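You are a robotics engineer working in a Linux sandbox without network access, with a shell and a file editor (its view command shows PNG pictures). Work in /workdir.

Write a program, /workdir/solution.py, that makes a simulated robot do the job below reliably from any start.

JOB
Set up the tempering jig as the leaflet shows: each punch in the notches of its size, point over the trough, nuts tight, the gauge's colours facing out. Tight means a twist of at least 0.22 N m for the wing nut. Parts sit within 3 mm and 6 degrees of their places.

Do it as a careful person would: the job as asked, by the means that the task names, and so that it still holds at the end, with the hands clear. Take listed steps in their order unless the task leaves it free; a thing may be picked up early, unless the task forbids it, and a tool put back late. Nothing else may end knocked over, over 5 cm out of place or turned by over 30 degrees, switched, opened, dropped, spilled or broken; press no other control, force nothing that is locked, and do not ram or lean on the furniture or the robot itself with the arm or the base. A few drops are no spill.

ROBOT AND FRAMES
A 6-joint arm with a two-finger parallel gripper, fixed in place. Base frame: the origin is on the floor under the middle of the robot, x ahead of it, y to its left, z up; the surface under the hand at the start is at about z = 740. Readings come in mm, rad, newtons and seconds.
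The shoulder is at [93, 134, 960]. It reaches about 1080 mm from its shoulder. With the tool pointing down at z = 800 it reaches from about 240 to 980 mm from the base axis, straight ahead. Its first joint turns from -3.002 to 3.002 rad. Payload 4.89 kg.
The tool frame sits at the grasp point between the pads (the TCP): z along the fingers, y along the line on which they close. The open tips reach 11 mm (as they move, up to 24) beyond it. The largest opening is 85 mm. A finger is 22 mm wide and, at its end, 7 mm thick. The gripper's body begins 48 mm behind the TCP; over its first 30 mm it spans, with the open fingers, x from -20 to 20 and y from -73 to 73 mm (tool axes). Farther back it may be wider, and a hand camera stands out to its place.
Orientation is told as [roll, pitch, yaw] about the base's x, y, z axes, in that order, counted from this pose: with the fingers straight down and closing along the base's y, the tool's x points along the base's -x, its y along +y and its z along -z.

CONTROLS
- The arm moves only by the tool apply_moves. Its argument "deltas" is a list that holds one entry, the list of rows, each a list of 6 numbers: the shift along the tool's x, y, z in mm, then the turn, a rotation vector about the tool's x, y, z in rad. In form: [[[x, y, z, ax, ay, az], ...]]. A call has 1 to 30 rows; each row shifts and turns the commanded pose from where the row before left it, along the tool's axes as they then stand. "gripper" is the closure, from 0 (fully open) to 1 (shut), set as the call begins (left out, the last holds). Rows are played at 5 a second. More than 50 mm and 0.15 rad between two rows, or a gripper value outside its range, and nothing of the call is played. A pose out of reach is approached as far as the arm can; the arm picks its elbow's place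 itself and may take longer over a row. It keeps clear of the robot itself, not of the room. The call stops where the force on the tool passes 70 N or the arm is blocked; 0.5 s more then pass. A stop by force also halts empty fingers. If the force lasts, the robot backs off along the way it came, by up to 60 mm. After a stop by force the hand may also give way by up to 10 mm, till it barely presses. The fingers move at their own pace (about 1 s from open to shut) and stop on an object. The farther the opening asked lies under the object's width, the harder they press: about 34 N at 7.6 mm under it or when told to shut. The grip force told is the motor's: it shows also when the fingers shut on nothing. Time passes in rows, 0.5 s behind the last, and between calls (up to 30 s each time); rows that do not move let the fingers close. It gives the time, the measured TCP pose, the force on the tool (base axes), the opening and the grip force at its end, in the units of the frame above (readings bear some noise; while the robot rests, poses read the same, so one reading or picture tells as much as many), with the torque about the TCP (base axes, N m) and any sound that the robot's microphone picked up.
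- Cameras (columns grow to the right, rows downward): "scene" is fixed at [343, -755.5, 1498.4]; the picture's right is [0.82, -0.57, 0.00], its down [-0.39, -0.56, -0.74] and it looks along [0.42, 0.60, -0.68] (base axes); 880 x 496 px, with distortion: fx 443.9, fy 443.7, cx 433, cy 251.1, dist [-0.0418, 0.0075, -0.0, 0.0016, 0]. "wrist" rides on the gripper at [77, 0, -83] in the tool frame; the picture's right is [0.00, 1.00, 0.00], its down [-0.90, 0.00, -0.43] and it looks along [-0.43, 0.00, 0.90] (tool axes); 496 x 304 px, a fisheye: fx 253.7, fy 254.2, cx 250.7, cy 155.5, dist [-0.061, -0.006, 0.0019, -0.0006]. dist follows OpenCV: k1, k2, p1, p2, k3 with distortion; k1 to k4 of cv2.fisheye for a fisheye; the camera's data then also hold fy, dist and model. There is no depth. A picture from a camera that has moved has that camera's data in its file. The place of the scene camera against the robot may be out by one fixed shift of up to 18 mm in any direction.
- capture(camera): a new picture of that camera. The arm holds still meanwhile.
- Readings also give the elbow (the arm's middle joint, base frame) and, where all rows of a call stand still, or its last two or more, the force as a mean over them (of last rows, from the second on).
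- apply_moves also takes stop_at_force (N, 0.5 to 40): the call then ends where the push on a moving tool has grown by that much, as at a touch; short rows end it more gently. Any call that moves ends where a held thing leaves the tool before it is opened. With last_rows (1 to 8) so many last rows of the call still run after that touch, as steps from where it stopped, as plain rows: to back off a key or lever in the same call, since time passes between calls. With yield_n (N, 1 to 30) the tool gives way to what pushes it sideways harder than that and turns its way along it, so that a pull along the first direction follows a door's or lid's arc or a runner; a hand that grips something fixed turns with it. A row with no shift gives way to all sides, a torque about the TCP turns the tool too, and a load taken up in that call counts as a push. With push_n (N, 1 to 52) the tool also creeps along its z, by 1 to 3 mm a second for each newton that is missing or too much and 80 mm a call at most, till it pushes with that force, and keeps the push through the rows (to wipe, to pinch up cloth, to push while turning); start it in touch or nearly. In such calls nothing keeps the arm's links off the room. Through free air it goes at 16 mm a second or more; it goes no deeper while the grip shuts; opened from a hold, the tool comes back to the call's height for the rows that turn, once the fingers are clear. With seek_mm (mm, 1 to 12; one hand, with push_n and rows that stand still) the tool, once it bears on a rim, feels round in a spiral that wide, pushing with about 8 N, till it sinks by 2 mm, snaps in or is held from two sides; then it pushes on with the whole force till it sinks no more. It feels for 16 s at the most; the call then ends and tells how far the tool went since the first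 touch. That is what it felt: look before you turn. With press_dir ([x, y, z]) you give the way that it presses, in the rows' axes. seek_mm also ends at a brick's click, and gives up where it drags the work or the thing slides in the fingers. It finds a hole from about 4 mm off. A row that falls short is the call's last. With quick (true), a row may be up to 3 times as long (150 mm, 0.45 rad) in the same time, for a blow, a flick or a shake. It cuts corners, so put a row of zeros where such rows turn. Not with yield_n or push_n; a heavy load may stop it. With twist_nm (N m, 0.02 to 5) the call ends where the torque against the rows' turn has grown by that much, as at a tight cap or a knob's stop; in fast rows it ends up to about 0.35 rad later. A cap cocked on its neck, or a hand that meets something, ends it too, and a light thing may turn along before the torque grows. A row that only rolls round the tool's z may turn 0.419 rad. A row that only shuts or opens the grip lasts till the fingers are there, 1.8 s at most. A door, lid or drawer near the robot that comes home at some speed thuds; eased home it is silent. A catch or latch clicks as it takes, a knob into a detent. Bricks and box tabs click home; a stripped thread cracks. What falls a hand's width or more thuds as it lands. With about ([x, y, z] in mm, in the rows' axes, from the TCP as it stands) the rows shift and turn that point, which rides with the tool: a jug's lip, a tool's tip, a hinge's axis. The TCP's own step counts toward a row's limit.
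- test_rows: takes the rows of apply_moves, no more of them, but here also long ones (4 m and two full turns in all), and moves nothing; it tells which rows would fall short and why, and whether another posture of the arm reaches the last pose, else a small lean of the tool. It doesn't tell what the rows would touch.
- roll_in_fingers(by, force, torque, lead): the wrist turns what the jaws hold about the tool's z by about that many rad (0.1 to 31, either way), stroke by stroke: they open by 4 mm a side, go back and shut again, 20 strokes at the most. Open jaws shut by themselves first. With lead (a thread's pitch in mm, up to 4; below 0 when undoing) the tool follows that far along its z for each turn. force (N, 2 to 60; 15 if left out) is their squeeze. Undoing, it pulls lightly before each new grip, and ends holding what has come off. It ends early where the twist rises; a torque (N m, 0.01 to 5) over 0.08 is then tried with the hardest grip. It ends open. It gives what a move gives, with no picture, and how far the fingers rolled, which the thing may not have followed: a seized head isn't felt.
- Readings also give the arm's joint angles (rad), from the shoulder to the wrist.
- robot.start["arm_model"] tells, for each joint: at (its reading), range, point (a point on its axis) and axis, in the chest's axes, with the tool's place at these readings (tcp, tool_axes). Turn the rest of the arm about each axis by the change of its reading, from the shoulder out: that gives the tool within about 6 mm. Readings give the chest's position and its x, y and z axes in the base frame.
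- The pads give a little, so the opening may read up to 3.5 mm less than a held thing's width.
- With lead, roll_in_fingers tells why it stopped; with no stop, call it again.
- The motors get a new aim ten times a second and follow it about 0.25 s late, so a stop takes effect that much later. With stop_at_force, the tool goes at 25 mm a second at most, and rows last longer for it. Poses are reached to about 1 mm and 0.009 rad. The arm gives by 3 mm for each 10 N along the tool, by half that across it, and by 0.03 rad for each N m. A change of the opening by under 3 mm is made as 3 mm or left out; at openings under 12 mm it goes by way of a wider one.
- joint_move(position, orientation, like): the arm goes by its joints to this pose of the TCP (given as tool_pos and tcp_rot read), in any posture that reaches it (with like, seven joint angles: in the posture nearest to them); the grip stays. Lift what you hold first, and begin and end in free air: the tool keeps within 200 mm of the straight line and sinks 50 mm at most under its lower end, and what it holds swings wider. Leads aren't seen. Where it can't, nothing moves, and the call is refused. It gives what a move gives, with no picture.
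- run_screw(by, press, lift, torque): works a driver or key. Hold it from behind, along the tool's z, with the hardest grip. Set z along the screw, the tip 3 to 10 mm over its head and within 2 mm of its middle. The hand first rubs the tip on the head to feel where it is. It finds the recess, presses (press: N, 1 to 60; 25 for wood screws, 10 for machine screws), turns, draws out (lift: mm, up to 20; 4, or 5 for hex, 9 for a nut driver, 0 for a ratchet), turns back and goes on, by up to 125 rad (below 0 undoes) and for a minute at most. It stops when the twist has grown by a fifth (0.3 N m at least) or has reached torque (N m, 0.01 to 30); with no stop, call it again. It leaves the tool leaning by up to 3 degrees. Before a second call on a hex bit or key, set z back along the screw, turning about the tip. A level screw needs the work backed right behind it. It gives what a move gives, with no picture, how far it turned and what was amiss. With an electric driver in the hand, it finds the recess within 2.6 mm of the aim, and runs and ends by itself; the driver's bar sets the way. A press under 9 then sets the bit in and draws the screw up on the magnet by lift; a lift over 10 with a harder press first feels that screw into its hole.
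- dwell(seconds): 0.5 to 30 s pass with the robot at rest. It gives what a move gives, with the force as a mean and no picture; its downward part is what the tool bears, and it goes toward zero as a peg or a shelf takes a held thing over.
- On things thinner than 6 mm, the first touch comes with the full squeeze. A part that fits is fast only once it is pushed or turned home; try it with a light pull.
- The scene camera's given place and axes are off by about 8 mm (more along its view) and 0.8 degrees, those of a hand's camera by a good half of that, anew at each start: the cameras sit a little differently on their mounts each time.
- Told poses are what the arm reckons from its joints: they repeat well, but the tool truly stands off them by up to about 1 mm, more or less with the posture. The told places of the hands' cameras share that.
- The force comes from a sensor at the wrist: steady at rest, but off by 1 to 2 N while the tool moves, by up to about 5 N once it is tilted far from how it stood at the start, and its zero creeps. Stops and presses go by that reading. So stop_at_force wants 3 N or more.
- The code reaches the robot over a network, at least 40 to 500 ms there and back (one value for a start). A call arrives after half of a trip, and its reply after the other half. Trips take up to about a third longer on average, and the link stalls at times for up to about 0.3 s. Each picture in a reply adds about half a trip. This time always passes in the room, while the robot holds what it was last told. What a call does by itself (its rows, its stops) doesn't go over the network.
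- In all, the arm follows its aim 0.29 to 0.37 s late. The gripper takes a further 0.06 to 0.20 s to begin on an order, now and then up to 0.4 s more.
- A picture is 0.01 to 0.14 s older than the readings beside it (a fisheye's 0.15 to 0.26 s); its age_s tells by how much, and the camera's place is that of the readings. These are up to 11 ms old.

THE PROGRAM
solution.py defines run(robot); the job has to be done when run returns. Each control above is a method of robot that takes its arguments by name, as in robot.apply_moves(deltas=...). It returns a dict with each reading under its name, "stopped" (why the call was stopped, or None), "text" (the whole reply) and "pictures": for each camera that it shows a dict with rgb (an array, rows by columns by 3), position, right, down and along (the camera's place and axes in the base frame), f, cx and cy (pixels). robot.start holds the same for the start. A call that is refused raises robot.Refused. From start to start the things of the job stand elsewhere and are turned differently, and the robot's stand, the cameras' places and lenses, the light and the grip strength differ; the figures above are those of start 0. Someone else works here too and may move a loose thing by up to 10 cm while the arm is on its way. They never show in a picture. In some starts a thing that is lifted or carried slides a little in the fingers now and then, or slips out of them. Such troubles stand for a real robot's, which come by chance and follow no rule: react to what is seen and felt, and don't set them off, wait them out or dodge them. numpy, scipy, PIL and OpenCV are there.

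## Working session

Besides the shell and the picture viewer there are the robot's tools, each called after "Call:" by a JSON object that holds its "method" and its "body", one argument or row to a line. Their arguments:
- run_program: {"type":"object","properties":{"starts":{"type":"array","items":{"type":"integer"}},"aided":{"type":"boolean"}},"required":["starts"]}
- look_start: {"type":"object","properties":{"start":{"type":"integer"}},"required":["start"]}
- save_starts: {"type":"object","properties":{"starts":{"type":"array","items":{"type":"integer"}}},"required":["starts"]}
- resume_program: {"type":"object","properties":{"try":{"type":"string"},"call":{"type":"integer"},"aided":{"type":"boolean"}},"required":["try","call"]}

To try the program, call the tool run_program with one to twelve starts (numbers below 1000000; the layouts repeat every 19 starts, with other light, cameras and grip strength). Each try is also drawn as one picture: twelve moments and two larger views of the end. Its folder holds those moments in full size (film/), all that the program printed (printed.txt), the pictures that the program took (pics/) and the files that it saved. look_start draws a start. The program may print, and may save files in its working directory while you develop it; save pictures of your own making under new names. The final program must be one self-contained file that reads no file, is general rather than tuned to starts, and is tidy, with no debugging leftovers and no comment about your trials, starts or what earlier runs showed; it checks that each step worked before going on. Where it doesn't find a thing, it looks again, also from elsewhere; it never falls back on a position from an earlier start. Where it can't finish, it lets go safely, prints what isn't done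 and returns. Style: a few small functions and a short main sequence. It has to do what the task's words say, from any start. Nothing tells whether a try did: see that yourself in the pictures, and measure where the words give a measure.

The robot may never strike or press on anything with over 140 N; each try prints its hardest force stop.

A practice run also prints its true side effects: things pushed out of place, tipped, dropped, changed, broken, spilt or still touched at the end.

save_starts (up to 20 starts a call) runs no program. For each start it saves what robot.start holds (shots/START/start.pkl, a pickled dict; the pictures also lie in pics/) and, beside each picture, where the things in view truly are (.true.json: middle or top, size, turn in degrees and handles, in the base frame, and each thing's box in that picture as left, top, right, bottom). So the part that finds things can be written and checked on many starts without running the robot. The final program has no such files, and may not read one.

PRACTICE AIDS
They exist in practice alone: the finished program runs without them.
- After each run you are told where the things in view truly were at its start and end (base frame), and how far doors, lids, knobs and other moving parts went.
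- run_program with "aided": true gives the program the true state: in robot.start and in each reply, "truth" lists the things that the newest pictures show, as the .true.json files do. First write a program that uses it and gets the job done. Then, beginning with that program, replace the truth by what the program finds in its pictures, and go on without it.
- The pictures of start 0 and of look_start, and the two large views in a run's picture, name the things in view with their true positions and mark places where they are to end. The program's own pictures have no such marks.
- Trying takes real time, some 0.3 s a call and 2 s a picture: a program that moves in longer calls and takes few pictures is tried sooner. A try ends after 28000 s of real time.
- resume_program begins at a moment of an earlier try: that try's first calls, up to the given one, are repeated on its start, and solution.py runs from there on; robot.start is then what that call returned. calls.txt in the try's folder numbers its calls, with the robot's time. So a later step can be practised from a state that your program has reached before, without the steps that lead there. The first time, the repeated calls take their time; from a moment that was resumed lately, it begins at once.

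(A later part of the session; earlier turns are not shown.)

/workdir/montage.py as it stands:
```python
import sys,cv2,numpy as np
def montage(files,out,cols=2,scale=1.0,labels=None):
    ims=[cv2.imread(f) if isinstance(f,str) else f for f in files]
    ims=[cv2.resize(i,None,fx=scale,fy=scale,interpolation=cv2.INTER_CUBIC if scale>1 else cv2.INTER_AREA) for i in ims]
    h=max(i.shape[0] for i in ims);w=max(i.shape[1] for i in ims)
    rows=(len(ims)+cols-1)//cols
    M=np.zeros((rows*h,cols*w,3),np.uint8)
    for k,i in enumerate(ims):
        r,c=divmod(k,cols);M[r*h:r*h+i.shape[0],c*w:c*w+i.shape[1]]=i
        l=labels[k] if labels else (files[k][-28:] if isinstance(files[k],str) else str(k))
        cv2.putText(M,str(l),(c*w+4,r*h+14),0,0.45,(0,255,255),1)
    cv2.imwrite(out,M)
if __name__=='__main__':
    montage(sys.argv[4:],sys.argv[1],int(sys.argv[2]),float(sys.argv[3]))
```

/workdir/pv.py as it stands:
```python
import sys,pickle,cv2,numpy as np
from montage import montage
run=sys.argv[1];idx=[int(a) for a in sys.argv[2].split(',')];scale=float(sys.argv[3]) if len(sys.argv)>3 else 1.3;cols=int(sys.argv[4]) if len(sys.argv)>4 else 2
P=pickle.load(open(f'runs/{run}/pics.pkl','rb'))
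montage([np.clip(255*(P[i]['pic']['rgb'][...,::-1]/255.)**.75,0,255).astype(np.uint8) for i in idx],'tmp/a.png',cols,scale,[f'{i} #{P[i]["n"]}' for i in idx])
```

```bash
cd /workdir; ls runs/017_start1; grep -v '#' runs/017_start1/log.txt | head -40 | cut -c1-220; echo; grep -v '#' runs/017_start5/log.txt | cut -c1-220
```

```text
calls.txt
film
film.png
log.txt
pics
pics.pkl
printed.txt
solution.py
stock1086.pkl
stock1185.pkl
stock1282.pkl
stock1375.pkl
stock1472.pkl
stock1571.pkl
stock1670.pkl
stock213.pkl
stock312.pkl
stock397.pkl
stock494.pkl
stock592.pkl
stock696.pkl
stock795.pkl
stock888.pkl
stock89.pkl
stock987.pkl
[87] find ['leaflet', 'rack', 'block'] -> leaflet[980, -105, 873]:0.68 block[799, -495, 764]:0.59 rack[709, -688, 761]:0.51 pickets[709, -688, 867]:1.00 4
[164] find 14 -> medium punch[494, -265, 751]:0.34 trough[845, -71, 749]:0.50 small punch[838, -312, 749]:0.52 small punch[711, -307, 749]:0.53 thermometer[896, -537, 754]:0.54 20
[181] find ['medium punch'] ->  0
[191] find ['small punch', 'medium punch'] -> small punch[838, -312, 749]:0.62 1
[200] find ['small punch', 'medium punch'] -> medium punch[709, -307, 751]:0.65 1
[212] find ['small punch', 'thermometer'] -> thermometer[896, -536, 753]:0.51 1
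[222] find ['small punch'] ->  0
[233] find ['small punch'] ->  0
[241] find ['small punch'] -> small punch[496, -267, 749]:0.50 1
[241] stock missing []
[241] STATE stock89 call 89
[241] == trough [845. -71. 749.] (True, 54, 68, 10, 9, array([ 652., -105.,  751.]))
[248]   confirm [-0.9 -0.2  0.   0.  -0.  -1. ] 0.8
[250]   confirm [ 1.5  0.3 -0.   0.   0.   0.2] 0.62
[253]   picked w 54.1
[257]   load [ -6.1  -0.    1.6   0.  -11.   -0.1] sup 0.45 0.45 SLID
[259]   lowered [-0.8 -0.4  1.  -1.9 15.6 -0.8]
[270]   sits False [-1.8  0.3  4.4 -0.2 37.5 -0.4] 0.61
[270] !! advance Trouble('the trough does not sit in its place')
[270] recover the trough does not sit in its place [652.8 -89.4 871. ] 85.1
[270] == trough [ 652. -106.  764.] (True, 54, 68, 0, 2, array([ 652., -105.,  751.]))
[271] !! confirm Lost('the trough was lost')
[271] recover the trough was lost [ 652.  -106.1  834.3] 68.3
[279] find ['trough'] ->  0
[335] find 14 -> medium punch[495, -266, 751]:0.34 bar[718, 234, 752]:0.53 small punch[711, -307, 749]:0.54 copper comb[728, 189, 751]:0.56 small punch[838, -312, 749]:0.56 19
[351] find ['trough', 'medium punch'] ->  0
[360] find ['trough', 'small punch', 'medium punch'] -> medium punch[709, -307, 751]:0.59 1
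[370] find ['trough', 'small punch', 'thermometer'] -> thermometer[896, -536, 753]:0.49 1
[380] find ['trough', 'small punch'] ->  0
[387] find ['trough', 'small punch'] ->  0
[395] find ['trough', 'small punch'] -> small punch[497, -267, 749]:0.50 1
[402] find ['trough'] ->  0
[411] find ['trough'] ->  0
[419] find ['trough'] ->  0
[426] find ['trough'] ->  0
[426] stock missing ['trough']
[426] STATE stock213 call 213
[484] find 14 -> medium punch[495, -266, 751]:0.34 small punch[711, -307, 749]:0.52 bar[718, 234, 752]:0.52 small punch[838, -312, 749]:0.54 thermometer[896, -536, 755]:0.56 19
[502] find ['trough', 'medium punch'] ->  0
[512] find ['trough', 'small punch', 'medium punch'] -> medium punch[709, -307, 751]:0.60 1

[80] find ['leaflet', 'rack', 'block'] -> leaflet[974, -153, 873]:0.62 block[883, -513, 764]:0.54 rack[710, -738, 761]:0.50 pickets[710, -738, 867]:1.00 4
[158] find 14 -> large punch[519, -634, 752]:0.52 trough[840, -146, 749]:0.53 small punch[471, -196, 749]:0.54 medium punch[589, -457, 751]:0.56 large punch[709, -427, 752]:0.56 20
[176] find ['large punch'] -> large punch[519, -634, 752]:0.53 1
[185] find ['small punch'] -> small punch[471, -196, 749]:0.60 1
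[190] find ['thermometer'] -> thermometer[838, -637, 770]:0.63 1
[190] stock missing []
[190] STATE stock61 call 61
[191] == trough [ 840. -146.  749.] (True, 54, 68, 0, 0, array([ 654., -155.,  751.]))
[193]   confirm [ 0.4 -0.1 -0.   0.   0.  -4.4] 0.83
[196]   confirm [-2.3 -0.2 -0.   0.   0.   2.3] 0.69
[198]   picked w 53.9
[204]   load [-0.6 -0.   0.4 -0.1  2.7  0.1] sup 0.51 0.51 
[214]   lowered [-2.4 -0.6 -0.1 -0.2  2.9  2.7]
[217]   sits True [ -1.2  -0.1  -0.3 -34.   -7.8  -0.5] 0.75
[217] STATE s1 call 81
[217] == brick [747.  81. 749.] (True, 20, 34, 0, 0, array([ 753., -155.,  751.]))
[220]   confirm [ 0.3 -0.3  0.  -0.  -0.  -3.3] 0.78
[222]   confirm [ 0.  -0.3  0.  -0.  -0.   1.4] 0.79
[224]   picked w 20.1
[229]   load [-5.3 -0.   1.3 -0.  25.1 -0.3] sup 0.61 0.61 SLID
[239]   load [-0.3 -0.   0.2 -0.  14.3  0. ] sup 0.53 0.53 
[249]   load [-5.5 -0.   1.9 -0.  49.4 -0. ] sup 0.5 0.5 SLID
[256] !! lower Trouble('the brick did not go in')
[256] recover the brick did not go in [ 748.9 -164.9  818.4] 20.1
```

```bash
cd /workdir; grep -v '#' runs/017_start3/log.txt | cut -c1-200
```

```text
[87] find ['leaflet', 'rack', 'block'] -> leaflet[981, -105, 873]:0.71 block[800, -495, 763]:0.64 rack[711, -688, 760]:0.53 pickets[711, -688, 866]:1.00 4
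[166] find 14 -> collar[814, -357, 745]:0.47 sleeve[776, -430, 762]:0.59 trough[843, -63, 749]:0.64 medium punch[511, -354, 750]:0.65 thermometer[808, -391, 774]:0.67 20
[184] find ['collar'] -> collar[814, -357, 745]:0.78 1
[192] find ['thermometer'] -> thermometer[809, -391, 774]:0.67 1
[193] stock missing []
[193] STATE stock59 call 59
[193] == trough [843. -63. 749.] (True, 3, 11, 0, 0, array([ 653., -105.,  751.]))
[196]   confirm [ 1.   0.4  0.   0.   0.  -3.9] 0.8
[198]   confirm [-0.  -0.2 -0.  -0.  -0.   0.9] 0.69
[200]   picked w 2.9
[204]   load [ 5.  -0.   0.6  0.   0.4  0.1] sup 0.69 0.71 
[207]   lowered [ 0.5 -0.1  0.2  2.8  2.3 -4. ]
[210]   sits True [-0.5 -0.2  1.1 13.8  6.1 -3.4] 0.85
[210] STATE s1 call 75
[210] == brick [618. 100. 749.] (True, 20, 34, 0, 0, array([ 752., -105.,  751.]))
[212]   confirm [ 0.2 -0.1  0.  -0.   0.  -1.2] 0.95
[215]   confirm [ 0.  -0.2 -0.   0.   0.   0.2] 0.93
[217]   picked w 20.0
[222]   load [-4.9  0.  -0.9  0.  -3.7  0. ] sup 0.9 0.92 
[226]   lowered [-0.5 -0.1 -0.  -0.8 -0.3  3. ]
[229]   sits True [ 0.7 -0.   0.9 -0.9 -3.7  1.6] 0.94
[229] STATE s2 call 91
[229] == steel comb [682. 193. 758.] (True, 11, 25, 0, 0, array([ 708., -105.,  751.]))
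[232]   confirm [-0.   0.1  0.  -0.  -0.  -0.7] 0.86
[234]   confirm [ 0.2  0.4  0.  -0.   0.   0.4] 0.77
[238]   picked w 10.8
[243]   load [ 0.2  0.   0.1  0.1 -6.3  0.2] sup 0.54 0.54 
[251]   lowered [-0.2 -0.2  0.5  2.8  0.3 -0. ]
[254]   sits True [-0.5 -0.3  0.1 -0.   1.6 -1.7] 0.87
[254] STATE s3 call 110
[254] == copper comb [802. 150. 750.] (True, 20, 34, 0, 0, array([ 752., -105.,  767.]))
[257]   confirm [ 0.4  0.4  0.  -0.  -0.   0.6] 0.83
[260]   confirm [ 0.3  0.2 -0.  -0.   0.  -0.4] 0.77
[263]   picked w 20.0
[267]   load [ 0.1  0.  -0.4  0.   3.1  0.3] sup 0.7 0.7 
[277]   lowered [ 0.3 -0.  -0.  -1.2 -1.7 -0. ]
[280]   sits True [-0.8 -0.2  0.7 -0.2  7.4 -2.5] 0.84
[280] STATE s4 call 129
[280] == small punch [ 677. -400.  749.] (True, 16, 30, 0, 11, array([ 722., -200.,  786.]))
[283]   confirm [-0.1  0.  -0.   0.  -0.  -3.7] 0.74
[285]   confirm [-0.2 -0.   0.   0.  -0.   0. ] 0.69
[287]   picked w 16.0
[291]   load [ -0.3  -0.    4.5  -0.  -21.4   0. ] sup 0.5 0.5 
[294]   lowered [ 0.2  0.2  0.5 -2.7 -1.4  2.8]
[297]   sits True [-0.2  1.  -0.2 -0.9  7.5  3.7] 0.73
[297] STATE s5 call 145
[298] == small punch [ 788. -304.  749.] (True, 16, 24, 0, 11, array([722., -10., 786.]))
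[300]   confirm [ 0.1  0.2 -0.  -0.  -0.  -3.3] 0.64
[302]   confirm [-0.  -0.1  0.  -0.   0.  -0.1] 0.65
[305]   picked w 16.0
[308]   load [-0.1  0.  -0.4  0.   1.9  0. ] sup 0.62 0.62 
[311]   lowered [-0.2  0.2  0.2  1.3  0.7 -2.8]
[314]   sits True [ 0.5 -0.2  1.5 17.6 -3.5 -4.8] 0.69
[314] STATE s6 call 161
[314] == medium punch [ 511. -354.  750.] (True, 19, 33, 0, 0, array([ 719., -162.,  784.]))
[316]   confirm [-1.  -0.4 -0.   0.  -0.  -2.1] 0.64
[319]   confirm [ 1.3 -0.1 -0.  -0.  -0.   2.4] 0.67
[321]   picked w 18.9
[325]   load [ 0.1 -0.  -0.4  0.  -1.5  0. ] sup 0.66 0.66 
[328]   lowered [-0.7  0.4 -0.1  2.3 -0.8 -4.2]
[331]   sits True [ 0.2  0.5  1.3 -2.8 -1.  -5.3] 0.72
[331] STATE s7 call 177
[332] == medium punch [ 973. -522.  750.] (False, 19, 57, 38, 38, array([ 440., -460.,  750.]))
[337]   confirm [-0.1 -0.5 -0.   0.   0.  -4.7] 0.61
[339]   confirm [-0.2 -0.1 -0.  -0.  -0.   1.7] 0.6
[342]   picked w 19.2
[346]   load [ -2.3   0.    2.9   0.1 -36.5  -0. ] sup 0.5 0.52 
[348]   lowered [ 0.6 -0.2  0.1  1.6  0.   1.6]
[351] == medium punch [ 440. -460.  750.] (True, 19, 33, 0, 0, array([719., -48., 784.]))
[353]   confirm [-0.3 -0.9 -0.  -0.  -0.  -4.7] 0.61
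[355]   confirm [ 1.1 -0.  -0.  -0.  -0.  -2.6] 0.58
[357]   picked w 18.9
[362]   load [-0.8 -0.  -0.7 -0.1 21.6  0.1] sup 0.57 0.57 SLID
[365]   lowered [ 0.1 -0.2  1.  -0.7 -3.4 -0.3]
[367]   sits True [ -0.8   0.1   0.7  13.7 -21.   -3. ] 0.72
[367] STATE s8 call 209
[367] == large punch [ 487. -165.  752.] (True, 22, 36, 0, 0, array([ 717., -124.,  783.]))
[370]   confirm [-1.3 -0.1 -0.   0.  -0.   0.3] 0.55
[372]   confirm [ 1.1 -0.2 -0.  -0.  -0.   2.5] 0.62
[374]   picked w 22.0
[377]   load [  2.5   0.   -0.4   0.1 -29.3  -0. ] sup 0.61 0.62 SLID
[387]   load [ -1.8  -0.   -0.   -0.  -25.4   0. ] sup 0.67 0.67 SLID
[390]   lowered [-0.2 -0.   1.8 -1.6 -0.1  1.5]
[393]   sits True [ 0.1  0.1  0.9 -0.4 -2.5 -1. ] 0.7
[393] STATE s9 call 231
[393] == large punch [ 463. -253.  752.] (True, 22, 36, 0, 0, array([717., -86., 783.]))
[396]   confirm [-0.4 -0.2 -0.   0.  -0.  -2.7] 0.63
[398]   confirm [-0.2  0.1 -0.   0.  -0.   1.2] 0.64
[400]   picked w 22.0
[404]   load [-1.6  0.  -1.   0.1 48.7 -0. ] sup 0.61 0.61 
[407]   lowered [-0.2  0.1 -0.  -0.7 -5.8 -3.3]
[410]   sits True [ 1.2  0.4  1.3  5.5  1.3 -3.9] 0.72
[410] STATE s10 call 247
[410] == sleeve [ 536. -607.  762.] (True, 18, 32, 0, 0, array([ 725., -240.,  751.]))
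[413]   confirm [ 0.2 -0.4  0.   0.  -0.   4.9] 0.8
[416]   confirm [-0.  -0.2  0.   0.  -0.  -3.6] 0.71
[418]   picked w 17.9
[422]   load [ 0.8  0.  -1.3 -0.  -5.  -0. ] sup 0.78 0.78 
[430]   lowered [ 0.7 -0.3  0.3 -4.1 -0.9 -1.8]
[433]   sits True [ 0.4 -0.7 -0.1 -3.7  8.6 -1.7] 0.77
[433] STATE s11 call 264
[433] == sleeve [ 776. -430.  762.] (True, 18, 32, 0, 0, array([725.,  30., 751.]))
[436]   confirm [ 0.3 -0.2  0.  -0.  -0.   1.8] 0.38
[438]   confirm [  -0.     0.3    0.     0.     0.  -127.1] 0.37
[442]   picked w 16.8
[449]   load [-5.5  0.   4.4  0.  89.1 -0. ] sup 0.61 0.62 
[458]   lowered [-0.  -1.  -0.4 -4.4 -2.1 -3.6]
[460]   sits True [-0.5 -0.1  0.7  1.6 -1.3  0.3] 0.83
[460] STATE s12 call 281
[460] == bar [775. 253. 751.] (True, 10.6, 25, 0, 0, array([ 725., -105.,  795.]))
[462]   confirm [-0.3 -0.3  0.  -0.   0.  -3.3] 0.86
[465]   confirm [-0.  0.  0. -0.  0.  1.] 0.73
[467]   picked w 12.0
[472]   load [ 0.1  0.  -0.8 -0.  40.4  0. ] sup 0.64 0.64 SLID
[476]   lowered [ 0.6  0.   0.8 -2.8 -5.8 -0. ]
[479]   sits True [ 0.1  0.3  1.1 -6.8 -9.2 -0.6] 0.86
[479] STATE s13 call 297
[479] == collar [ 643. -492.  745.] (True, 23, 37, 0, 0, array([ 725., -240.,  801.]))
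[483]   confirm [ 0.2  0.1  0.  -0.  -0.   2.9] 0.78
[485]   confirm [ 0.1  0.   0.  -0.  -0.   2.9] 0.8
[487]   picked w 21.2
[492]   load [ 0.   0.  -0.2 -0.  33.6  0. ] sup 0.7 0.71 
[496]   lowered [ 0.4  0.3  1.3  0.4 -1.8  5. ]
[500]   sits True [ 0.1 -0.   0.7 -0.2 -4.8  0.8] 0.83
[500] STATE s14 call 313
[509] == collar [ 814. -357.  745.] (False, 23, 47, 20, 20, array([ 560., -520.,  741.]))
[516]   confirm [ 0.2 -0.   0.  -0.   0.   2.7] 0.88
[519]   confirm [ 0.  -0.3  0.  -0.   0.   9.1] 0.75
[521]   picked w 22.8
[525]   load [   3.1    0.     0.5   -0.  -107.9   -0. ] sup 0.66 0.7 
[527]   lowered [-0.6  0.3  0.3 -5.3  0.9 -2.3]
[529] == collar [ 560. -520.  745.] (True, 23, 37, 0, 0, array([725.,  30., 802.]))
[532]   confirm [-0.   0.4  0.  -0.  -0.  -6.9] 0.89
[534]   confirm [ 0.  -0.4  0.  -0.   0.  14.3] 0.79
[537]   picked w 21.2
[541]   load [  1.3   0.    0.6   0.  -52.    0. ] sup 0.8 0.81 
[546]   lowered [ 0.1 -0.1  0.3 -0.3  3.8 -2.5]
[549]   sits True [  0.1   0.9   0.9 -16.1   3.4   0.2] 0.8
[549] STATE s15 call 345
[549] == nut [ 557. -323.  749.] (False, 39.5, 54, 38, 52, array([ 500., -320.,  741.]))
[553]   confirm [-0.4 -0.  -0.8 -0.2 13.3 -0. ] 0.69
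[555]   confirm [ 0.3  0.  -0.6  0.1 -8.6  0. ] 0.62
[558]   picked w 40.0
[564]   load [ 1.4 -0.  -1.1  0.  20.8 -0. ] sup 0.73 0.73 
[566]   lowered [ 0.1 -0.1 -2.8  2.9  1.9  2.8]
[568] == nut [ 500. -320.  752.] (True, 16.5, 30, 0, 0, array([ 725., -240.,  810.]))
[571]   confirm [ 0.3  0.   0.  -0.  -0.  20.5] 0.8
[574]   confirm [ 0.3 -0.1  0.  -0.   0.   3.2] 0.75
[576]   picked w 16.8
[580]   load [-1.7  0.   2.6  0.  -5.3  0. ] sup 0.6 0.61 
[583]   lowered [ 0.1 -0.2  8.6  2.5  2.6 -1.8]
[765]   screwed
[766]   sits True [-0.4 -0.2  0.3 -4.6 -6.7 17.3] 0.58
[766] STATE s16 call 464
[768] == nut [ 621. -411.  749.] (False, 39.5, 54, 0, 0, array([ 620., -420.,  749.]))
[771]   confirm [ 0.2  0.   0.   0.  -6.4 -0. ] 0.72
[774]   confirm [ 0.  -0.   0.3  0.  -3.6 -0. ] 0.64
[778]   picked w 40.0
[781]   load [-0.1  0.   0.1  0.  11.4 -0. ] sup 0.64 0.64 
[784]   lowered [-0.2  0.1 -0.6  0.5 -0.2 -1. ]
[787] == nut [ 620. -431.  749.] (False, 39.5, 54, 45, 45, array([ 620., -440.,  741.]))
[790]   confirm [-3.6 -0.  -0.7  0.  73.4  0. ] 0.55
[792]   confirm [  0.7  -0.    0.1   0.  -66.5   0. ] 0.52
[796] !! pick Lost('the nut was lost')
[796] recover the nut was lost [ 619.7 -488.4  804.9] 54.0
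[806] find ['nut'] -> nut[608, -423, 750]:0.70 1
[807] == nut [ 608. -423.  750.] (False, 19, 33, 10, 10, array([ 600., -420.,  749.]))
[811]   confirm [-0.7  0.3  0.3  5.1 13.6 -0.1] 0.71
[814]   confirm [  0.8  -1.5  -0.4  -8.5 -22.7   0.1] 0.69
[819]   picked w 18.9
[828]   load [-5.5 -0.   4.4 -0.  34.3 -0. ] sup 0.27 0.3 SLID
[832]   lowered [ 0.2 -3.1 -0.2  4.   1.4  1.2]
[836] == nut [ 594. -410.  749.] (False, 39.5, 54, 38, 52, array([ 600., -420.,  741.]))
[840] !! confirm Lost('the nut was lost')
[840] recover the nut was lost [ 570.  -368.4  809.1] 53.6
[852] find ['nut'] -> nut[601, -404, 749]:0.72 1
[853] == nut [ 601. -404.  749.] (False, 19, 33, 10, 6, array([ 600., -400.,  749.]))
[861]   confirm [-0.2  0.1  0.4  3.1 10.5  0. ] 0.67
[865]   confirm [ 0.  -0.   0.1 -0.1 -0.2 -0. ] 0.8
[869]   picked w 18.9
[873]   load [ -1.8   0.   -0.    0.  101.6  -0. ] sup 0.42 0.45 SLID
[878]   lowered [-0.  -0.   0.2  2.   3.4  1.6]
[881] == nut [ 590. -394.  749.] (False, 39.5, 54, 37, 52, array([ 600., -400.,  741.]))
[886] !! confirm Lost('the nut was lost')
[886] recover the nut was lost [ 548.5 -369.8  809.6] 54.0
[897] find ['nut'] -> nut[590, -395, 749]:0.69 1
[897] == nut [ 590. -395.  749.] (False, 19, 33, 10, 6, array([ 600., -400.,  749.]))
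[902]   confirm [ 0.2  0.1 -0.1  2.5 -8.3 -0.1] 0.66
[905]   confirm [ 0.2  0.   0.1  1.2 -4.  -0. ] 0.79
[909]   picked w 18.9
[914]   load [-1.4 -0.   0.4 -0.  96.4  0. ] sup 0.4 0.44 SLID
[919]   lowered [-0.5 -1.  -0.1  2.  -1.2  1. ]
[922] == nut [ 600. -389.  749.] (False, 39.5, 54, 38, 52, array([ 600., -380.,  741.]))
[927]   confirm [  0.7  -0.    0.6   0.  171.5   0. ] 0.34
[931] !! confirm Lost('the nut was lost')
[932] recover the nut was lost [ 599.3 -339.6  809.6] 53.6
[943] find ['nut'] -> nut[601, -389, 749]:0.68 1
[944] == nut [ 601. -389.  749.] (False, 19, 33, 10, 6, array([ 600., -380.,  749.]))
[948]   confirm [ 0.1 -0.  -0.1 -1.4 -4.6 -0.1] 0.68
[952]   confirm [-1.  -0.7  0.2  3.6 12.1  0.1] 0.81
[955]   picked w 19.2
[962]   load [-1.1  0.  -0.6  0.  87.9 -0. ] sup 0.4 0.49 SLID
[966]   lowered [-0.1 -0.3  0.6  3.9 -6.  -1.9]
[969] == nut [ 590. -374.  749.] (False, 39.5, 54, 37, 52, array([ 600., -380.,  741.]))
[975]   confirm [   1.1    0.    -0.7    0.  -244.9   -0. ] 0.34
[975] !! pick Trouble('the nut had shifted')
[975] recover the nut had shifted [ 548.3 -350.3  810.3] 54.0
```

```bash
cd /workdir; grep -v '#' runs/017_start12/log.txt | cut -c1-170 | grep -v STATE | grep -v picked | head -120; grep -n -B2 -A25 'trough \[845' runs/017_start1/log.txt | cut -c1-260 | head -40
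```

```text
[90] find ['leaflet', 'rack', 'block'] -> block[801, -444, 764]:0.64 leaflet[984, -29, 873]:0.62 rack[711, -637, 760]:0.54 pickets[711, -637, 866]:1.00 4
[161] find 14 -> thermometer[784, -511, 763]:0.35 large punch[913, -461, 752]:0.53 small punch[512, 46, 749]:0.53 sleeve[393, -375, 762]:0.56 trough[841, -44, 749]:0.56 2
[188] find ['thermometer'] ->  0
[196] find ['large punch', 'thermometer'] -> large punch[913, -462, 752]:0.53 1
[205] find ['small punch', 'thermometer'] -> small punch[512, 46, 749]:0.62 1
[218] find ['thermometer'] ->  0
[225] find ['thermometer'] ->  0
[234] find ['thermometer'] ->  0
[241] find ['thermometer'] ->  0
[241] stock missing ['thermometer']
[241] == trough [841. -44. 749.] (True, 3, 17, 0, 0, array([654., -55., 751.]))
[246]   confirm [3.  0.2 0.  0.  0.  3. ] 0.74
[249]   confirm [ 2.8  0.6  0.   0.  -0.  -0.6] 0.75
[255]   load [ 5.1 -0.   0.1 -0.  -6.2 -0.3] sup 0.8 0.81 
[268]   load [-0.6  0.  -1.1  0.  24.2  0.3] sup 0.79 0.79 SLID
[283]   load [ 4.3 -0.   0.6 -0.  10.7 -0.3] sup 0.62 0.62 SLID
[293]   lowered [ 0.8  0.1  0.1  3.9  0.9 -0.3]
[295]   sits True [-0.5 -0.4  0.6 -2.2 -1.9 -2.9] 0.81
[295] == brick [668. 145. 749.] (True, 20, 34, 0, 0, array([753., -54., 751.]))
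[298]   confirm [-0.8 -0.4  0.  -0.   0.  -0.9] 0.76
[300]   confirm [-0.   0.1  0.  -0.  -0.   0.5] 0.78
[306]   load [-5.2 -0.  -1.2 -0.  10.9 -0.1] sup 0.7 0.71 
[316]   lowered [ 0.1 -0.2  0.   0.1 -3.1  0.5]
[325]   sits True [  1.1  -0.2   1.1 -10.8  -4.3  -2.9] 0.6
[325] == steel comb [645. 214. 758.] (True, 11, 25, 0, 0, array([709., -55., 751.]))
[327]   confirm [ 0.4 -0.2  0.   0.  -0.  -1.7] 0.52
[329]   confirm [-0.3  0.1  0.   0.   0.   4.2] 0.48
[332] !! lower Trouble('a move was cut short')
[332] recover a move was cut short [646.7 210.1 848. ] 0.0
[340] find ['steel comb', 'thermometer'] -> steel comb[645, 215, 758]:0.62 1
[340] == steel comb [645. 215. 758.] (True, 11, 25, 0, 0, array([709., -55., 751.]))
[343]   confirm [-0.1  0.3  0.   0.  -0.  -1.6] 0.54
[345]   confirm [0.1 0.4 0.  0.  0.  2.8] 0.52
[351]   load [ 0.4 -0.  -0.  -0.   5.6 -0.1] sup 0.54 0.54 
[359]   lowered [ 0.2  0.3 -0.1 -4.1  0.1 -1.5]
[367]   sits True [-0.1 -0.2 -0.2  3.6  0.6 -0.7] 0.54
[367] == copper comb [623. 422. 750.] (True, 20, 34, 0, 0, array([753., -54., 767.]))
[370]   confirm [ 0.2  0.6 -0.  -0.   0.  -1.9] 0.63
[372] !! confirm Lost('the copper comb was lost')
[373] recover the copper comb was lost [623.5 422.4 823.4] 33.8
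[380] find ['copper comb', 'thermometer'] -> copper comb[672, 494, 750]:0.52 1
[380] == copper comb [672. 494. 750.] (True, 20, 34, 0, 0, array([753., -54., 767.]))
[383]   confirm [ 0.1  0.4  0.  -0.   0.   2.4] 0.57
[385]   confirm [-0.2  0.2  0.  -0.   0.   1. ] 0.56
[392]   load [ 0.8  0.  -1.  -0.  10.6  0.1] sup 0.53 0.53 SLID
[395]   lowered [-0.2  0.5  0.9 -0.1 12.6 -2.6]
[404]   sits True [ -0.1  -0.2   1.2 -19.7  13.1  -3.2] 0.54
[404] == small punch [512.  46. 749.] (True, 16, 30, 0, 11, array([ 722., -150.,  786.]))
[407]   confirm [-0.2  0.1  0.   0.   0.  -1.4] 0.7
[409]   confirm [-0.1 -0.2  0.   0.   0.   1.3] 0.63
[415]   load [ 0.1  0.  -0.4  0.   4.7  0. ] sup 0.41 0.41 
[418]   lowered [ 0.1  0.3  0.6  1.   0.8 -1.3]
[420]   sits True [ 0.3  0.2  1.3 16.8  4.   8.1] 0.7
[420] == small punch [ 611. -300.  749.] (True, 16, 30, 0, 11, array([722.,  40., 786.]))
[423]   confirm [ 0.  -0.3 -0.   0.  -0.  -7.4] 0.74
[425]   confirm [ 0.4 -0.4  0.   0.  -0.   1.5] 0.62
[432]   load [ -3.1   0.    5.1   0.  -61.1  -0. ] sup 0.27 0.37 SLID
[435]   lowered [ 0.2  0.2 -1.3 -0.6  2.5  2.3]
[439]   sits True [-1.  -0.8  0.7 17.6 -1.5 10.1] 0.46
[439] == medium punch [ 541. -345.  750.] (True, 19, 33, 0, 0, array([ 720., -112.,  784.]))
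[442]   confirm [-0.7 -0.4 -0.  -0.  -0.   2.5] 0.75
[444]   confirm [ 0.1 -0.5 -0.  -0.  -0.  -1.9] 0.62
[451]   load [-1.4  0.  -0.8  0.  21.6 -0. ] sup 0.37 0.37 SLID
[455]   lowered [ 0.4  0.1  1.7  0.1  1.5 -1.6]
[458]   sits True [ 0.7 -0.2  1.6 32.3 -7.8  0.1] 0.64
[458] == medium punch [ 939. -326.  750.] (True, 19, 33, 20, 19, array([719.,   2., 785.]))
[460]   confirm [ -0.8  -0.4   0.    0.   -0.  -12.6] 0.64
[462]   confirm [-0.  -0.   0.   0.  -0.  -1.7] 0.52
[469]   load [-7.4  0.   1.9  0.  87.2 -0.1] sup 0.41 0.44 
[492]   lowered [  1.8   0.3   2.   -7.4 -11.8 -10. ]
[502]   sits True [  2.9  -0.1   0.   62.1   3.3 -10.8] 0.64
[502] == large punch [ 741. -328.  752.] (True, 22, 36, 0, 0, array([717., -74., 783.]))
[506]   confirm [ 0.4 -0.2  0.   0.  -0.  -3.7] 0.72
[508]   confirm [ 0.2 -0.   0.   0.  -0.   1.7] 0.62
[515]   load [-1.5  0.  -1.2  0.  23.  -0. ] sup 0.43 0.43 SLID
[518]   lowered [-1.   0.1  1.8 -0.9 -2.9  0.4]
[521]   sits True [-0.7 -0.2  1.2 37.7 -9.2  3.4] 0.67
[522] == large punch [ 913. -462.  752.] (True, 22, 36, 30, 30, array([717., -36., 783.]))
[526]   confirm [ 0.1 -0.5 -0.  -0.   0.   1.3] 0.57
[528]   confirm [-0.1 -0.3  0.  -0.  -0.  -1.1] 0.51
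[539]   load [-6.2  0.   0.2  0.  90.2  0. ] sup 0.3 0.35 SLID
[542]   lowered [ 0.2 -0.6  2.4  1.2 -0.1 -4.5]
[546]   sits True [ -1.3  -1.2   0.9  22.3  -0.9 -12.1] 0.6
[546] == sleeve [ 393. -375.  762.] (True, 18, 32, 0, 0, array([ 726., -189.,  750.]))
[550]   confirm [ -0.6  -0.6   0.   -0.   -0.  -16.9] 0.87
[552]   confirm [-0.3 -0.2  0.  -0.  -0.   0.2] 0.76
[561]   load [-1.3  0.  -0.9  0.  19.4 -0. ] sup 0.38 0.38 
[578]   lowered [ 1.1  0.7  0.8  0.1 -5.8 -0.3]
[582]   sits True [ 1.1  0.   1.2 10.6  1.5  1.5] 0.71
[582] == sleeve [ 559. -459.  762.] (True, 18, 32, 0, 0, array([726.,  81., 751.]))
[584]   confirm [-0.3 -0.3  0.  -0.   0.  -4.2] 0.71
[586]   confirm [ 0.4  0.3  0.  -0.   0.  12.6] 0.64
[593]   load [ 0.6  0.  -0.7  0.  20.6 -0. ] sup 0.71 0.71 
[601]   lowered [ 0.6 -0.2 -0.6 -3.6 -2.9 -0.1]
[604]   sits True [-0.9 -0.6  1.7 -3.5  2.7  1.5] 0.72
[604] == bar [739. 286. 751.] (True, 10.6, 25, 0, 0, array([726., -55., 795.]))
[606]   confirm [ 0.9  0.7  0.   0.  -0.  -1.2] 0.66
[609]   confirm [-1.5  0.1  0.   0.  -0.   0.6] 0.52
[616]   load [ 1.4  0.  -1.5 -0.   5.9  0.2] sup 0.69 0.69 SLID
[621]   lowered [ 0.1 -0.3  1.4  1.9  8.9 -1.7]
[632]   sits True [ 1.3 -1.3  0.  -8.9 -2.   0.1] 0.63
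[632] == collar [ 552. -208.  745.] (True, 23, 37, 0, 0, array([ 726., -190.,  801.]))
[636]   confirm [-0.3  0.5 -0.  -0.  -0.  -1.7] 0.73
[638]   confirm [-0.  -0.5  0.  -0.  -0.  16. ] 0.73
[645]   load [  0.1   0.    3.7  -0.  -96.    0. ] sup 0.48 0.5 
[655]   lowered [ 0.1 -0.1  0.7 -1.3  2.5  2.1]
[657]   sits True [-0.6 -0.2 -0.5  2.  -7.5 -0.6] 0.74
[658] == collar [ 543. -585.  745.] (True, 23, 37, 0, 0, array([726.,  80., 802.]))
[660]   confirm [  0.5  -0.2  -0.   -0.    0.  -30.5] 0.77
[663]   confirm [ 0.1 -0.2 -0.  -0.  -0.  19.6] 0.77
[671]   load [-0.8 -0.   0.6 -0.  10.6 -0. ] sup 0.68 0.68 
[687]   lowered [-0.1 -0.3  0.1 -2.   3.5  1.5]
[690]   sits True [-0.6  0.1  0.4 -1.8  3.1  0.3] 0.54
[692] == nut [ 622. -462.  749.] (False, 39.5, 54, 1, 0, array([ 600., -420.,  749.]))
[696]   confirm [-0.3 -0.1  0.4  0.5 27.6  0.1] 0.59
[699]   confirm [ 0.2 -0.   0.   0.1  3.9  0. ] 0.65
[705]   load [ 0.2  0.  -0.4  0.  -6.9 -0. ] sup 0.64 0.64 
[707]   lowered [ 0.1 -0.2  0.5 -1.4 -2.   2. ]
[709] == nut [ 611. -420.  749.] (False, 39.5, 54, 45, 45, array([ 600., -420.,  741.]))
[712]   confirm [  3.   -0.   -0.3   0.  -44.4  -0. ] 0.54
99-[241] stock missing []
100-[241] STATE stock89 call 89
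101:[241] == trough [845. -71. 749.] (True, 54, 68, 10, 9, array([ 652., -105.,  751.]))
102-[244] #90 t230 apply {'gripper': 0.19999999999999996, 'rows': 30, 'sum': [125.13, 90.64, 15.07, -0.01, -0.06, -3.72]} -> p[753.5, -104.5, 834.9] r[-0.127, 0.016, 0.049] F[0.4, 0.1, 0.1] M[0.01, 0.07, 0.01] w68.3 g0.0  
103-[247] #91 t233 apply {'gripper': 0.19999999999999996, 'rows': 15, 'sum': [-107.02, -7.53, -0.83, 0.03, 0.03, -1.46]} -> p[846.9, -34.4, 825.1] r[0.0, 0.173, 1.512] F[0.4, 0.2, 0.1] M[0.0, 0.06, 0.0] w68.3 g0.0  {'mean force': [0.33, 0.26, 0.16]}
104-[248] #92 capture 44
105-[248]   confirm [-0.9 -0.2  0.   0.  -0.  -1. ] 0.8
106-[248] #93 t235 apply {'rows': 1, 'sum': [0.47, -0.3, 14.95, 0.0, -0.0, 0.0]} -> p[847.5, -37.1, 810.8] r[0.0, 0.173, 1.51] F[0.1, 0.1, 0.5] M[0.04, 0.02, 0.0] w68.3 g0.1  
107-[249] #94 t238 apply {'stop_at_force': 6, 'rows': 11, 'sum': [-0.02, 0.05, 40.14, 0.0, 0.0, -0.0]} -> p[846.8, -44.4, 770.7] r[0.0, 0.173, 1.51] F[0.6, 0.4, 0.5] M[0.0, 0.11, 0.0] w68.3 g0.0  {'mean force': [0.41, 0.24, 0.47]}
108-[250] #95 capture 45
109-[250]   confirm [ 1.5  0.3 -0.   0.   0.   0.2] 0.62
110-[251] #96 t240 apply {'gripper': 1.0, 'rows': 1, 'sum': [0.0, 0.0, 0.0, 0.0, 0.0, 0.0]} -> p[846.9, -44.4, 771.1] r[0.0, 0.173, 1.51] F[0.5, 0.6, 0.5] M[0.05, 0.09, 0.07] w54.1 g42.5  {'mean force': [0.39, 0.4, 0.72]}
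111-[252] #97 t241 apply {'rows': 1, 'sum': [0.0, 0.0, 0.0, 0.0, 0.0, 0.0]} -> p[846.9, -44.4, 771.1] r[0.0, 0.173, 1.51] F[0.5, 0.6, 0.8] M[-0.16, 0.07, 0.06] w54.1 g42.3  {'mean force': [0.45, 0.46, 0.81]}
112-[253] #98 t243 apply {'rows': 3, 'sum': [2.26, -0.04, -11.96, -0.0, -0.0, 0.0]} -> p[847.6, -45.2, 782.7] r[0.0, 0.171, 1.51] F[0.2, 0.1, -2.0] M[0.07, 0.05, 0.0] w54.1 g43.0  
113-[253]   picked w 54.1
114-[255] #99 t246 apply {'rows': 14, 'sum': [40.89, 192.69, -8.58, 0.01, -0.0, -0.06]} -> p[652.3, -78.7, 797.7] r[-0.002, 0.175, 1.569] F[0.0, 0.3, -1.5] M[0.07, 0.02, 0.02] w54.1 g42.6  {'mean force': [0.53, 0.28, -1.8]}
115-[256] #100 capture 46
116-[257]   load [ -6.1  -0.    1.6   0.  -11.   -0.1] sup 0.45 0.45 SLID
117-[257] #101 t248 apply {'rows': 3, 'sum': [5.14, -0.04, 4.13, -0.0, 0.01, -0.0]} -> p[652.9, -84.4, 794.6] r[0.0, 0.187, 1.569] F[0.1, 0.9, -1.2] M[-0.01, 0.04, 0.0] w54.1 g42.8  
118-[259] #102 t251 apply {'stop_at_force': 4, 'rows': 9, 'sum': [-2.56, 0.11, 13.95, 0.0, -0.0, -0.0]} -> p[652.8, -84.8, 784.4] r[-0.002, 0.199, 1.569] F[-0.2, 0.6, 1.3] M[-0.29, 0.02, -0.05] w54.1 g42.8 stopped in row 9: the force on the tool changed by as 
119-[259]   lowered [-0.8 -0.4  1.  -1.9 15.6 -0.8]
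120-[260] #103 t252 apply {'gripper': 0.2988235294117647, 'rows': 1, 'sum': [0.0, 0.0, 0.0, 0.0, 0.0, 0.0]} -> p[652.8, -84.9, 784.4] r[-0.002, 0.199, 1.567] F[0.2, 0.5, 0.0] M[-0.01, 0.04, -0.01] w59.1 g0.1  {'mean force': [0.17, 0.35, 0.14]}
121-[260] #104 t253 apply {'rows': 1, 'sum': [0.0, 0.0, 0.0, 0.0, 0.0, 0.0]} -> p[652.7, -84.9, 784.4] r[-0.002, 0.199, 1.567] F[0.3, 0.5, 0.1] M[-0.03, 0.06, -0.02] w59.1 g0.1  {'mean force': [0.17, 0.4, 0.07]}
122-[261] #105 t255 apply {'rows': 6, 'sum': [0.06, 0.07, -54.99, -0.0, 0.0, 0.0]} -> p[652.7, -73.8, 837.8] r[-0.002, 0.199, 1.567] F[0.2, 0.1, -0.5] M[0.04, 0.05, -0.02] w59.1 g0.1  {'mean force': [0.17, 0.34, 0.05]}
123-[262] #106 capture 47
124-[263] #107 t258 apply {'gripper': 0.0, 'rows': 8, 'sum': [50.78, 0.05, -25.27, -0.0, -0.2, -0.0]} -> p[652.4, -120.3, 871.1] r[-0.002, -0.001, 1.571] F[-0.1, 1.1, -0.3] M[-0.13, -0.02, 0.0] w85.1 g0.0  {'mean force': [-0.16, 0.84, -0.09]}
125-[264] #108 capture 48
126-[266] #109 t263 apply {'gripper': 0.0, 'rows': 18, 'sum': [-1.34, 19.74, 0.08, 0.0, 0.0, 1.57]} -> p[637.2, -104.6, 871.0] r[-0.002, 0.0, 0.0] F[0.2, -0.1, 0.1] M[0.04, 0.02, 0.01] w85.1 g0.1  {'mean force': [0.16, -0.19, 0.01]}
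```

```bash
cd /workdir; python pv.py 017_start1 44,45,46,47 1.5 2; head -c 1500 runs/017_start12/printed.txt; ls runs/017_start12/pics | head; grep -n -A14 'steel comb \[645. 214' runs/017_start12/log.txt | cut -c1-330
```

```text
Stopped: the nut was lost. Not done: nut, nut, cover, gauge, thermometer
000_scene.json
000_scene.png
000_wrist.json
000_wrist.png
002_wrist.json
002_wrist.png
005_wrist.json
005_wrist.png
007_wrist.json
007_wrist.png
179:[325] == steel comb [645. 214. 758.] (True, 11, 25, 0, 0, array([709., -55., 751.]))
180-[326] #150 t343 apply {'gripper': 0.7058823529411764, 'rows': 19, 'sum': [220.15, 96.09, 41.32, -0.0, -0.0, -1.77]} -> p[645.1, 214.3, 831.1] r[0.0, -0.005, 0.197] F[0.2, 0.0, -0.1] M[0.01, 0.02, 0.01] w25.2 g0.0  {'mean force': [0.15, 0.15, -0.49]}
181-[327] #151 capture 57
182-[327]   confirm [ 0.4 -0.2  0.   0.  -0.  -1.7] 0.52
183-[328] #152 t344 apply {'rows': 1, 'sum': [-0.39, -0.19, 15.31, 0.0, 0.0, 0.0]} -> p[645.2, 214.0, 816.1] r[0.0, -0.005, 0.197] F[0.7, 0.3, -0.4] M[-0.06, 0.11, 0.01] w25.2 g0.0  
184-[329] #153 t347 apply {'stop_at_force': 6, 'rows': 11, 'sum': [-0.09, 0.02, 40.31, 0.0, 0.0, 0.0]} -> p[645.7, 214.0, 775.1] r[0.004, 0.002, 0.197] F[0.2, 0.2, -0.2] M[-0.02, 0.05, 0.03] w25.2 g0.0  {'mean force': [0.08, 0.35, -0.37]}
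185-[329] #154 capture 58
186-[329]   confirm [-0.3  0.1  0.   0.   0.   4.2] 0.48
187-[330] #155 t348 apply {'gripper': 1.0, 'rows': 1, 'sum': [0.0, 0.0, 0.0, 0.0, 0.0, 0.0]} -> p[645.7, 213.9, 775.3] r[0.002, 0.002, 0.197] F[0.6, -0.2, 0.8] M[-0.13, 0.4, 0.0] w10.8 g32.6  {'mean force': [0.26, -0.15, -0.11]}
188-[331] #156 t350 apply {'rows': 1, 'sum': [0.0, 0.0, 0.0, 0.0, 0.0, 0.0]} -> p[645.7, 213.9, 775.3] r[0.002, 0.002, 0.197] F[0.7, -0.4, -0.5] M[0.03, -0.32, -0.01] w10.8 g33.4  {'mean force': [0.35, -0.35, 0.26]}
189-[331] #157 t351 apply {'rows': 3, 'sum': [0.02, -0.11, -12.22, -0.0, 0.0, -0.0]} -> p[645.5, 214.4, 786.8] r[0.004, 0.002, 0.197] F[0.1, 0.4, -6.7] M[-0.05, 0.03, 0.0] w10.8 g32.9  
190-[331]   picked w 10.8
191-[332] #158 t352 apply {'rows': 19, 'sum': [140.98, -211.96, -26.86, 0.0, 0.0, -1.38]} -> p[646.7, 210.1, 848.0] r[0.002, 0.0, 0.216] F[0.0, 0.1, -0.5] M[0.0, 0.02, 0.01] w0.0 g25.1 stopped in row 4: the held thing left the tool; the commanded pose is now the measured one {'stopped in row 4': 'the held thing left the tool; th
192-[332] !! lower Trouble('a move was cut short')
193-[332] recover a move was cut short [646.7 210.1 848. ] 0.0
```

View /workdir/tmp/a.png

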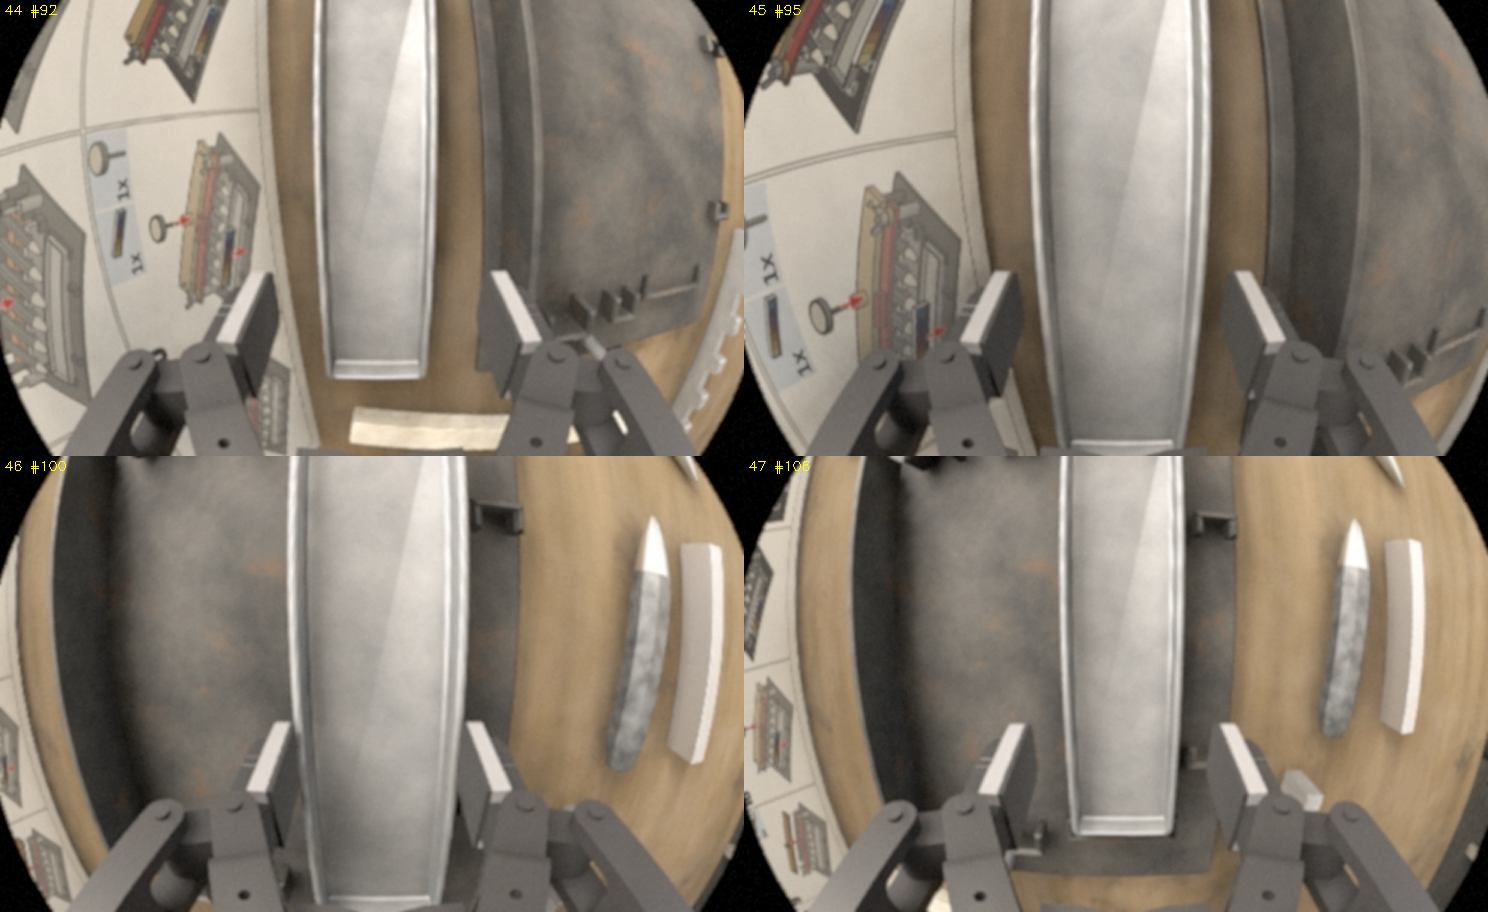

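```bash
cd /workdir; grep -E 'capture|==|load|sits|lowered' runs/017_start12/log.txt | awk '/small punch \[ 611/,/sleeve \[ 393/' | cut -c1-120
```

```text
[420] == small punch [ 611. -300.  749.] (True, 16, 30, 0, 11, array([722.,  40., 786.]))
[423] #242 capture 85
[425] #245 capture 86
[432] #250 capture 87
[432]   load [ -3.1   0.    5.1   0.  -61.1  -0. ] sup 0.27 0.37 SLID
[435]   lowered [ 0.2  0.2 -1.3 -0.6  2.5  2.3]
[439] #256 capture 88
[439]   sits True [-1.  -0.8  0.7 17.6 -1.5 10.1] 0.46
[439] == medium punch [ 541. -345.  750.] (True, 19, 33, 0, 0, array([ 720., -112.,  784.]))
[442] #258 capture 89
[444] #261 capture 90
[451] #266 capture 91
[451]   load [-1.4  0.  -0.8  0.  21.6 -0. ] sup 0.37 0.37 SLID
[455]   lowered [ 0.4  0.1  1.7  0.1  1.5 -1.6]
[458] #272 capture 92
[458]   sits True [ 0.7 -0.2  1.6 32.3 -7.8  0.1] 0.64
[458] == medium punch [ 939. -326.  750.] (True, 19, 33, 20, 19, array([719.,   2., 785.]))
[460] #274 capture 93
[462] #277 capture 94
[469] #282 capture 95
[469]   load [-7.4  0.   1.9  0.  87.2 -0.1] sup 0.41 0.44 
[492]   lowered [  1.8   0.3   2.   -7.4 -11.8 -10. ]
[495] #291 capture 96
[497] #293 capture 97
[499] #295 capture 98
[501] #297 capture 99
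[502]   sits True [  2.9  -0.1   0.   62.1   3.3 -10.8] 0.64
[502] == large punch [ 741. -328.  752.] (True, 22, 36, 0, 0, array([717., -74., 783.]))
[506] #300 capture 100
[508] #303 capture 101
[515] #308 capture 102
[515]   load [-1.5  0.  -1.2  0.  23.  -0. ] sup 0.43 0.43 SLID
[518]   lowered [-1.   0.1  1.8 -0.9 -2.9  0.4]
[521] #314 capture 103
[521]   sits True [-0.7 -0.2  1.2 37.7 -9.2  3.4] 0.67
[522] == large punch [ 913. -462.  752.] (True, 22, 36, 30, 30, array([717., -36., 783.]))
[526] #317 capture 104
[528] #320 capture 105
[539] #326 capture 106
[539]   load [-6.2  0.   0.2  0.  90.2  0. ] sup 0.3 0.35 SLID
[542]   lowered [ 0.2 -0.6  2.4  1.2 -0.1 -4.5]
[546] #332 capture 107
[546]   sits True [ -1.3  -1.2   0.9  22.3  -0.9 -12.1] 0.6
[546] == sleeve [ 393. -375.  762.] (True, 18, 32, 0, 0, array([ 726., -189.,  750.]))
```

```bash
cd /workdir; python pv.py 017_start12 86,87,88,94,95,96,105,106,107 1.2 3; cat shots/1/pics/000_wrist.true.json | head -c 1200
```

```text
{"time_s": 0.0, "things": [{"name": "tempering jig base", "centre": [695.0, -105.0, 784.0], "size": [300.0, 200.0, 89.0], "yaw": -90.0, "tilt": 0, "foot_top_z": [740.0, 829.0], "box": [261, 125, 429, 246]}, {"name": "firebrick strip", "centre": [758.0, 106.0, 748.0], "size": [230.0, 20.0, 16.0], "yaw": -12.0, "tilt": 0, "foot_top_z": [740.0, 756.0], "box": [399, 153, 453, 244]}, {"name": "copper comb", "centre": [729.0, 189.0, 749.0], "size": [230.0, 20.0, 19.0], "yaw": -2.0, "tilt": 0, "foot_top_z": [740.0, 759.0], "box": [430, 139, 472, 232]}, {"name": "steel comb", "centre": [558.0, 88.0, 757.0], "size": [230.0, 11.0, 35.0], "yaw": 84.0, "tilt": 0, "foot_top_z": [740.0, 775.0], "box": [401, 96, 482, 132]}, {"name": "quench trough", "centre": [846.0, -71.0, 748.0], "size": [220.0, 54.0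, 17.0], "yaw": -93.0, "tilt": 0, "foot_top_z": [740.0, 757.0], "box": [296, 232, 396, 259]}, {"name": "small hardened punch", "centre": [839.0, -313.0, 748.0], "size": [120.0, 16.0, 16.0], "yaw": -94.0, "tilt": 0, "foot_top_z": [740.0, 756.0], "box": [202, 241, 263, 251]}, {"name": "medium hardened punch", "centre": [710.0, -308.0, 749.0], "size": [125.0, 19.0, 19.0], "yaw": -12.0, "tilt": 0, "foot
```

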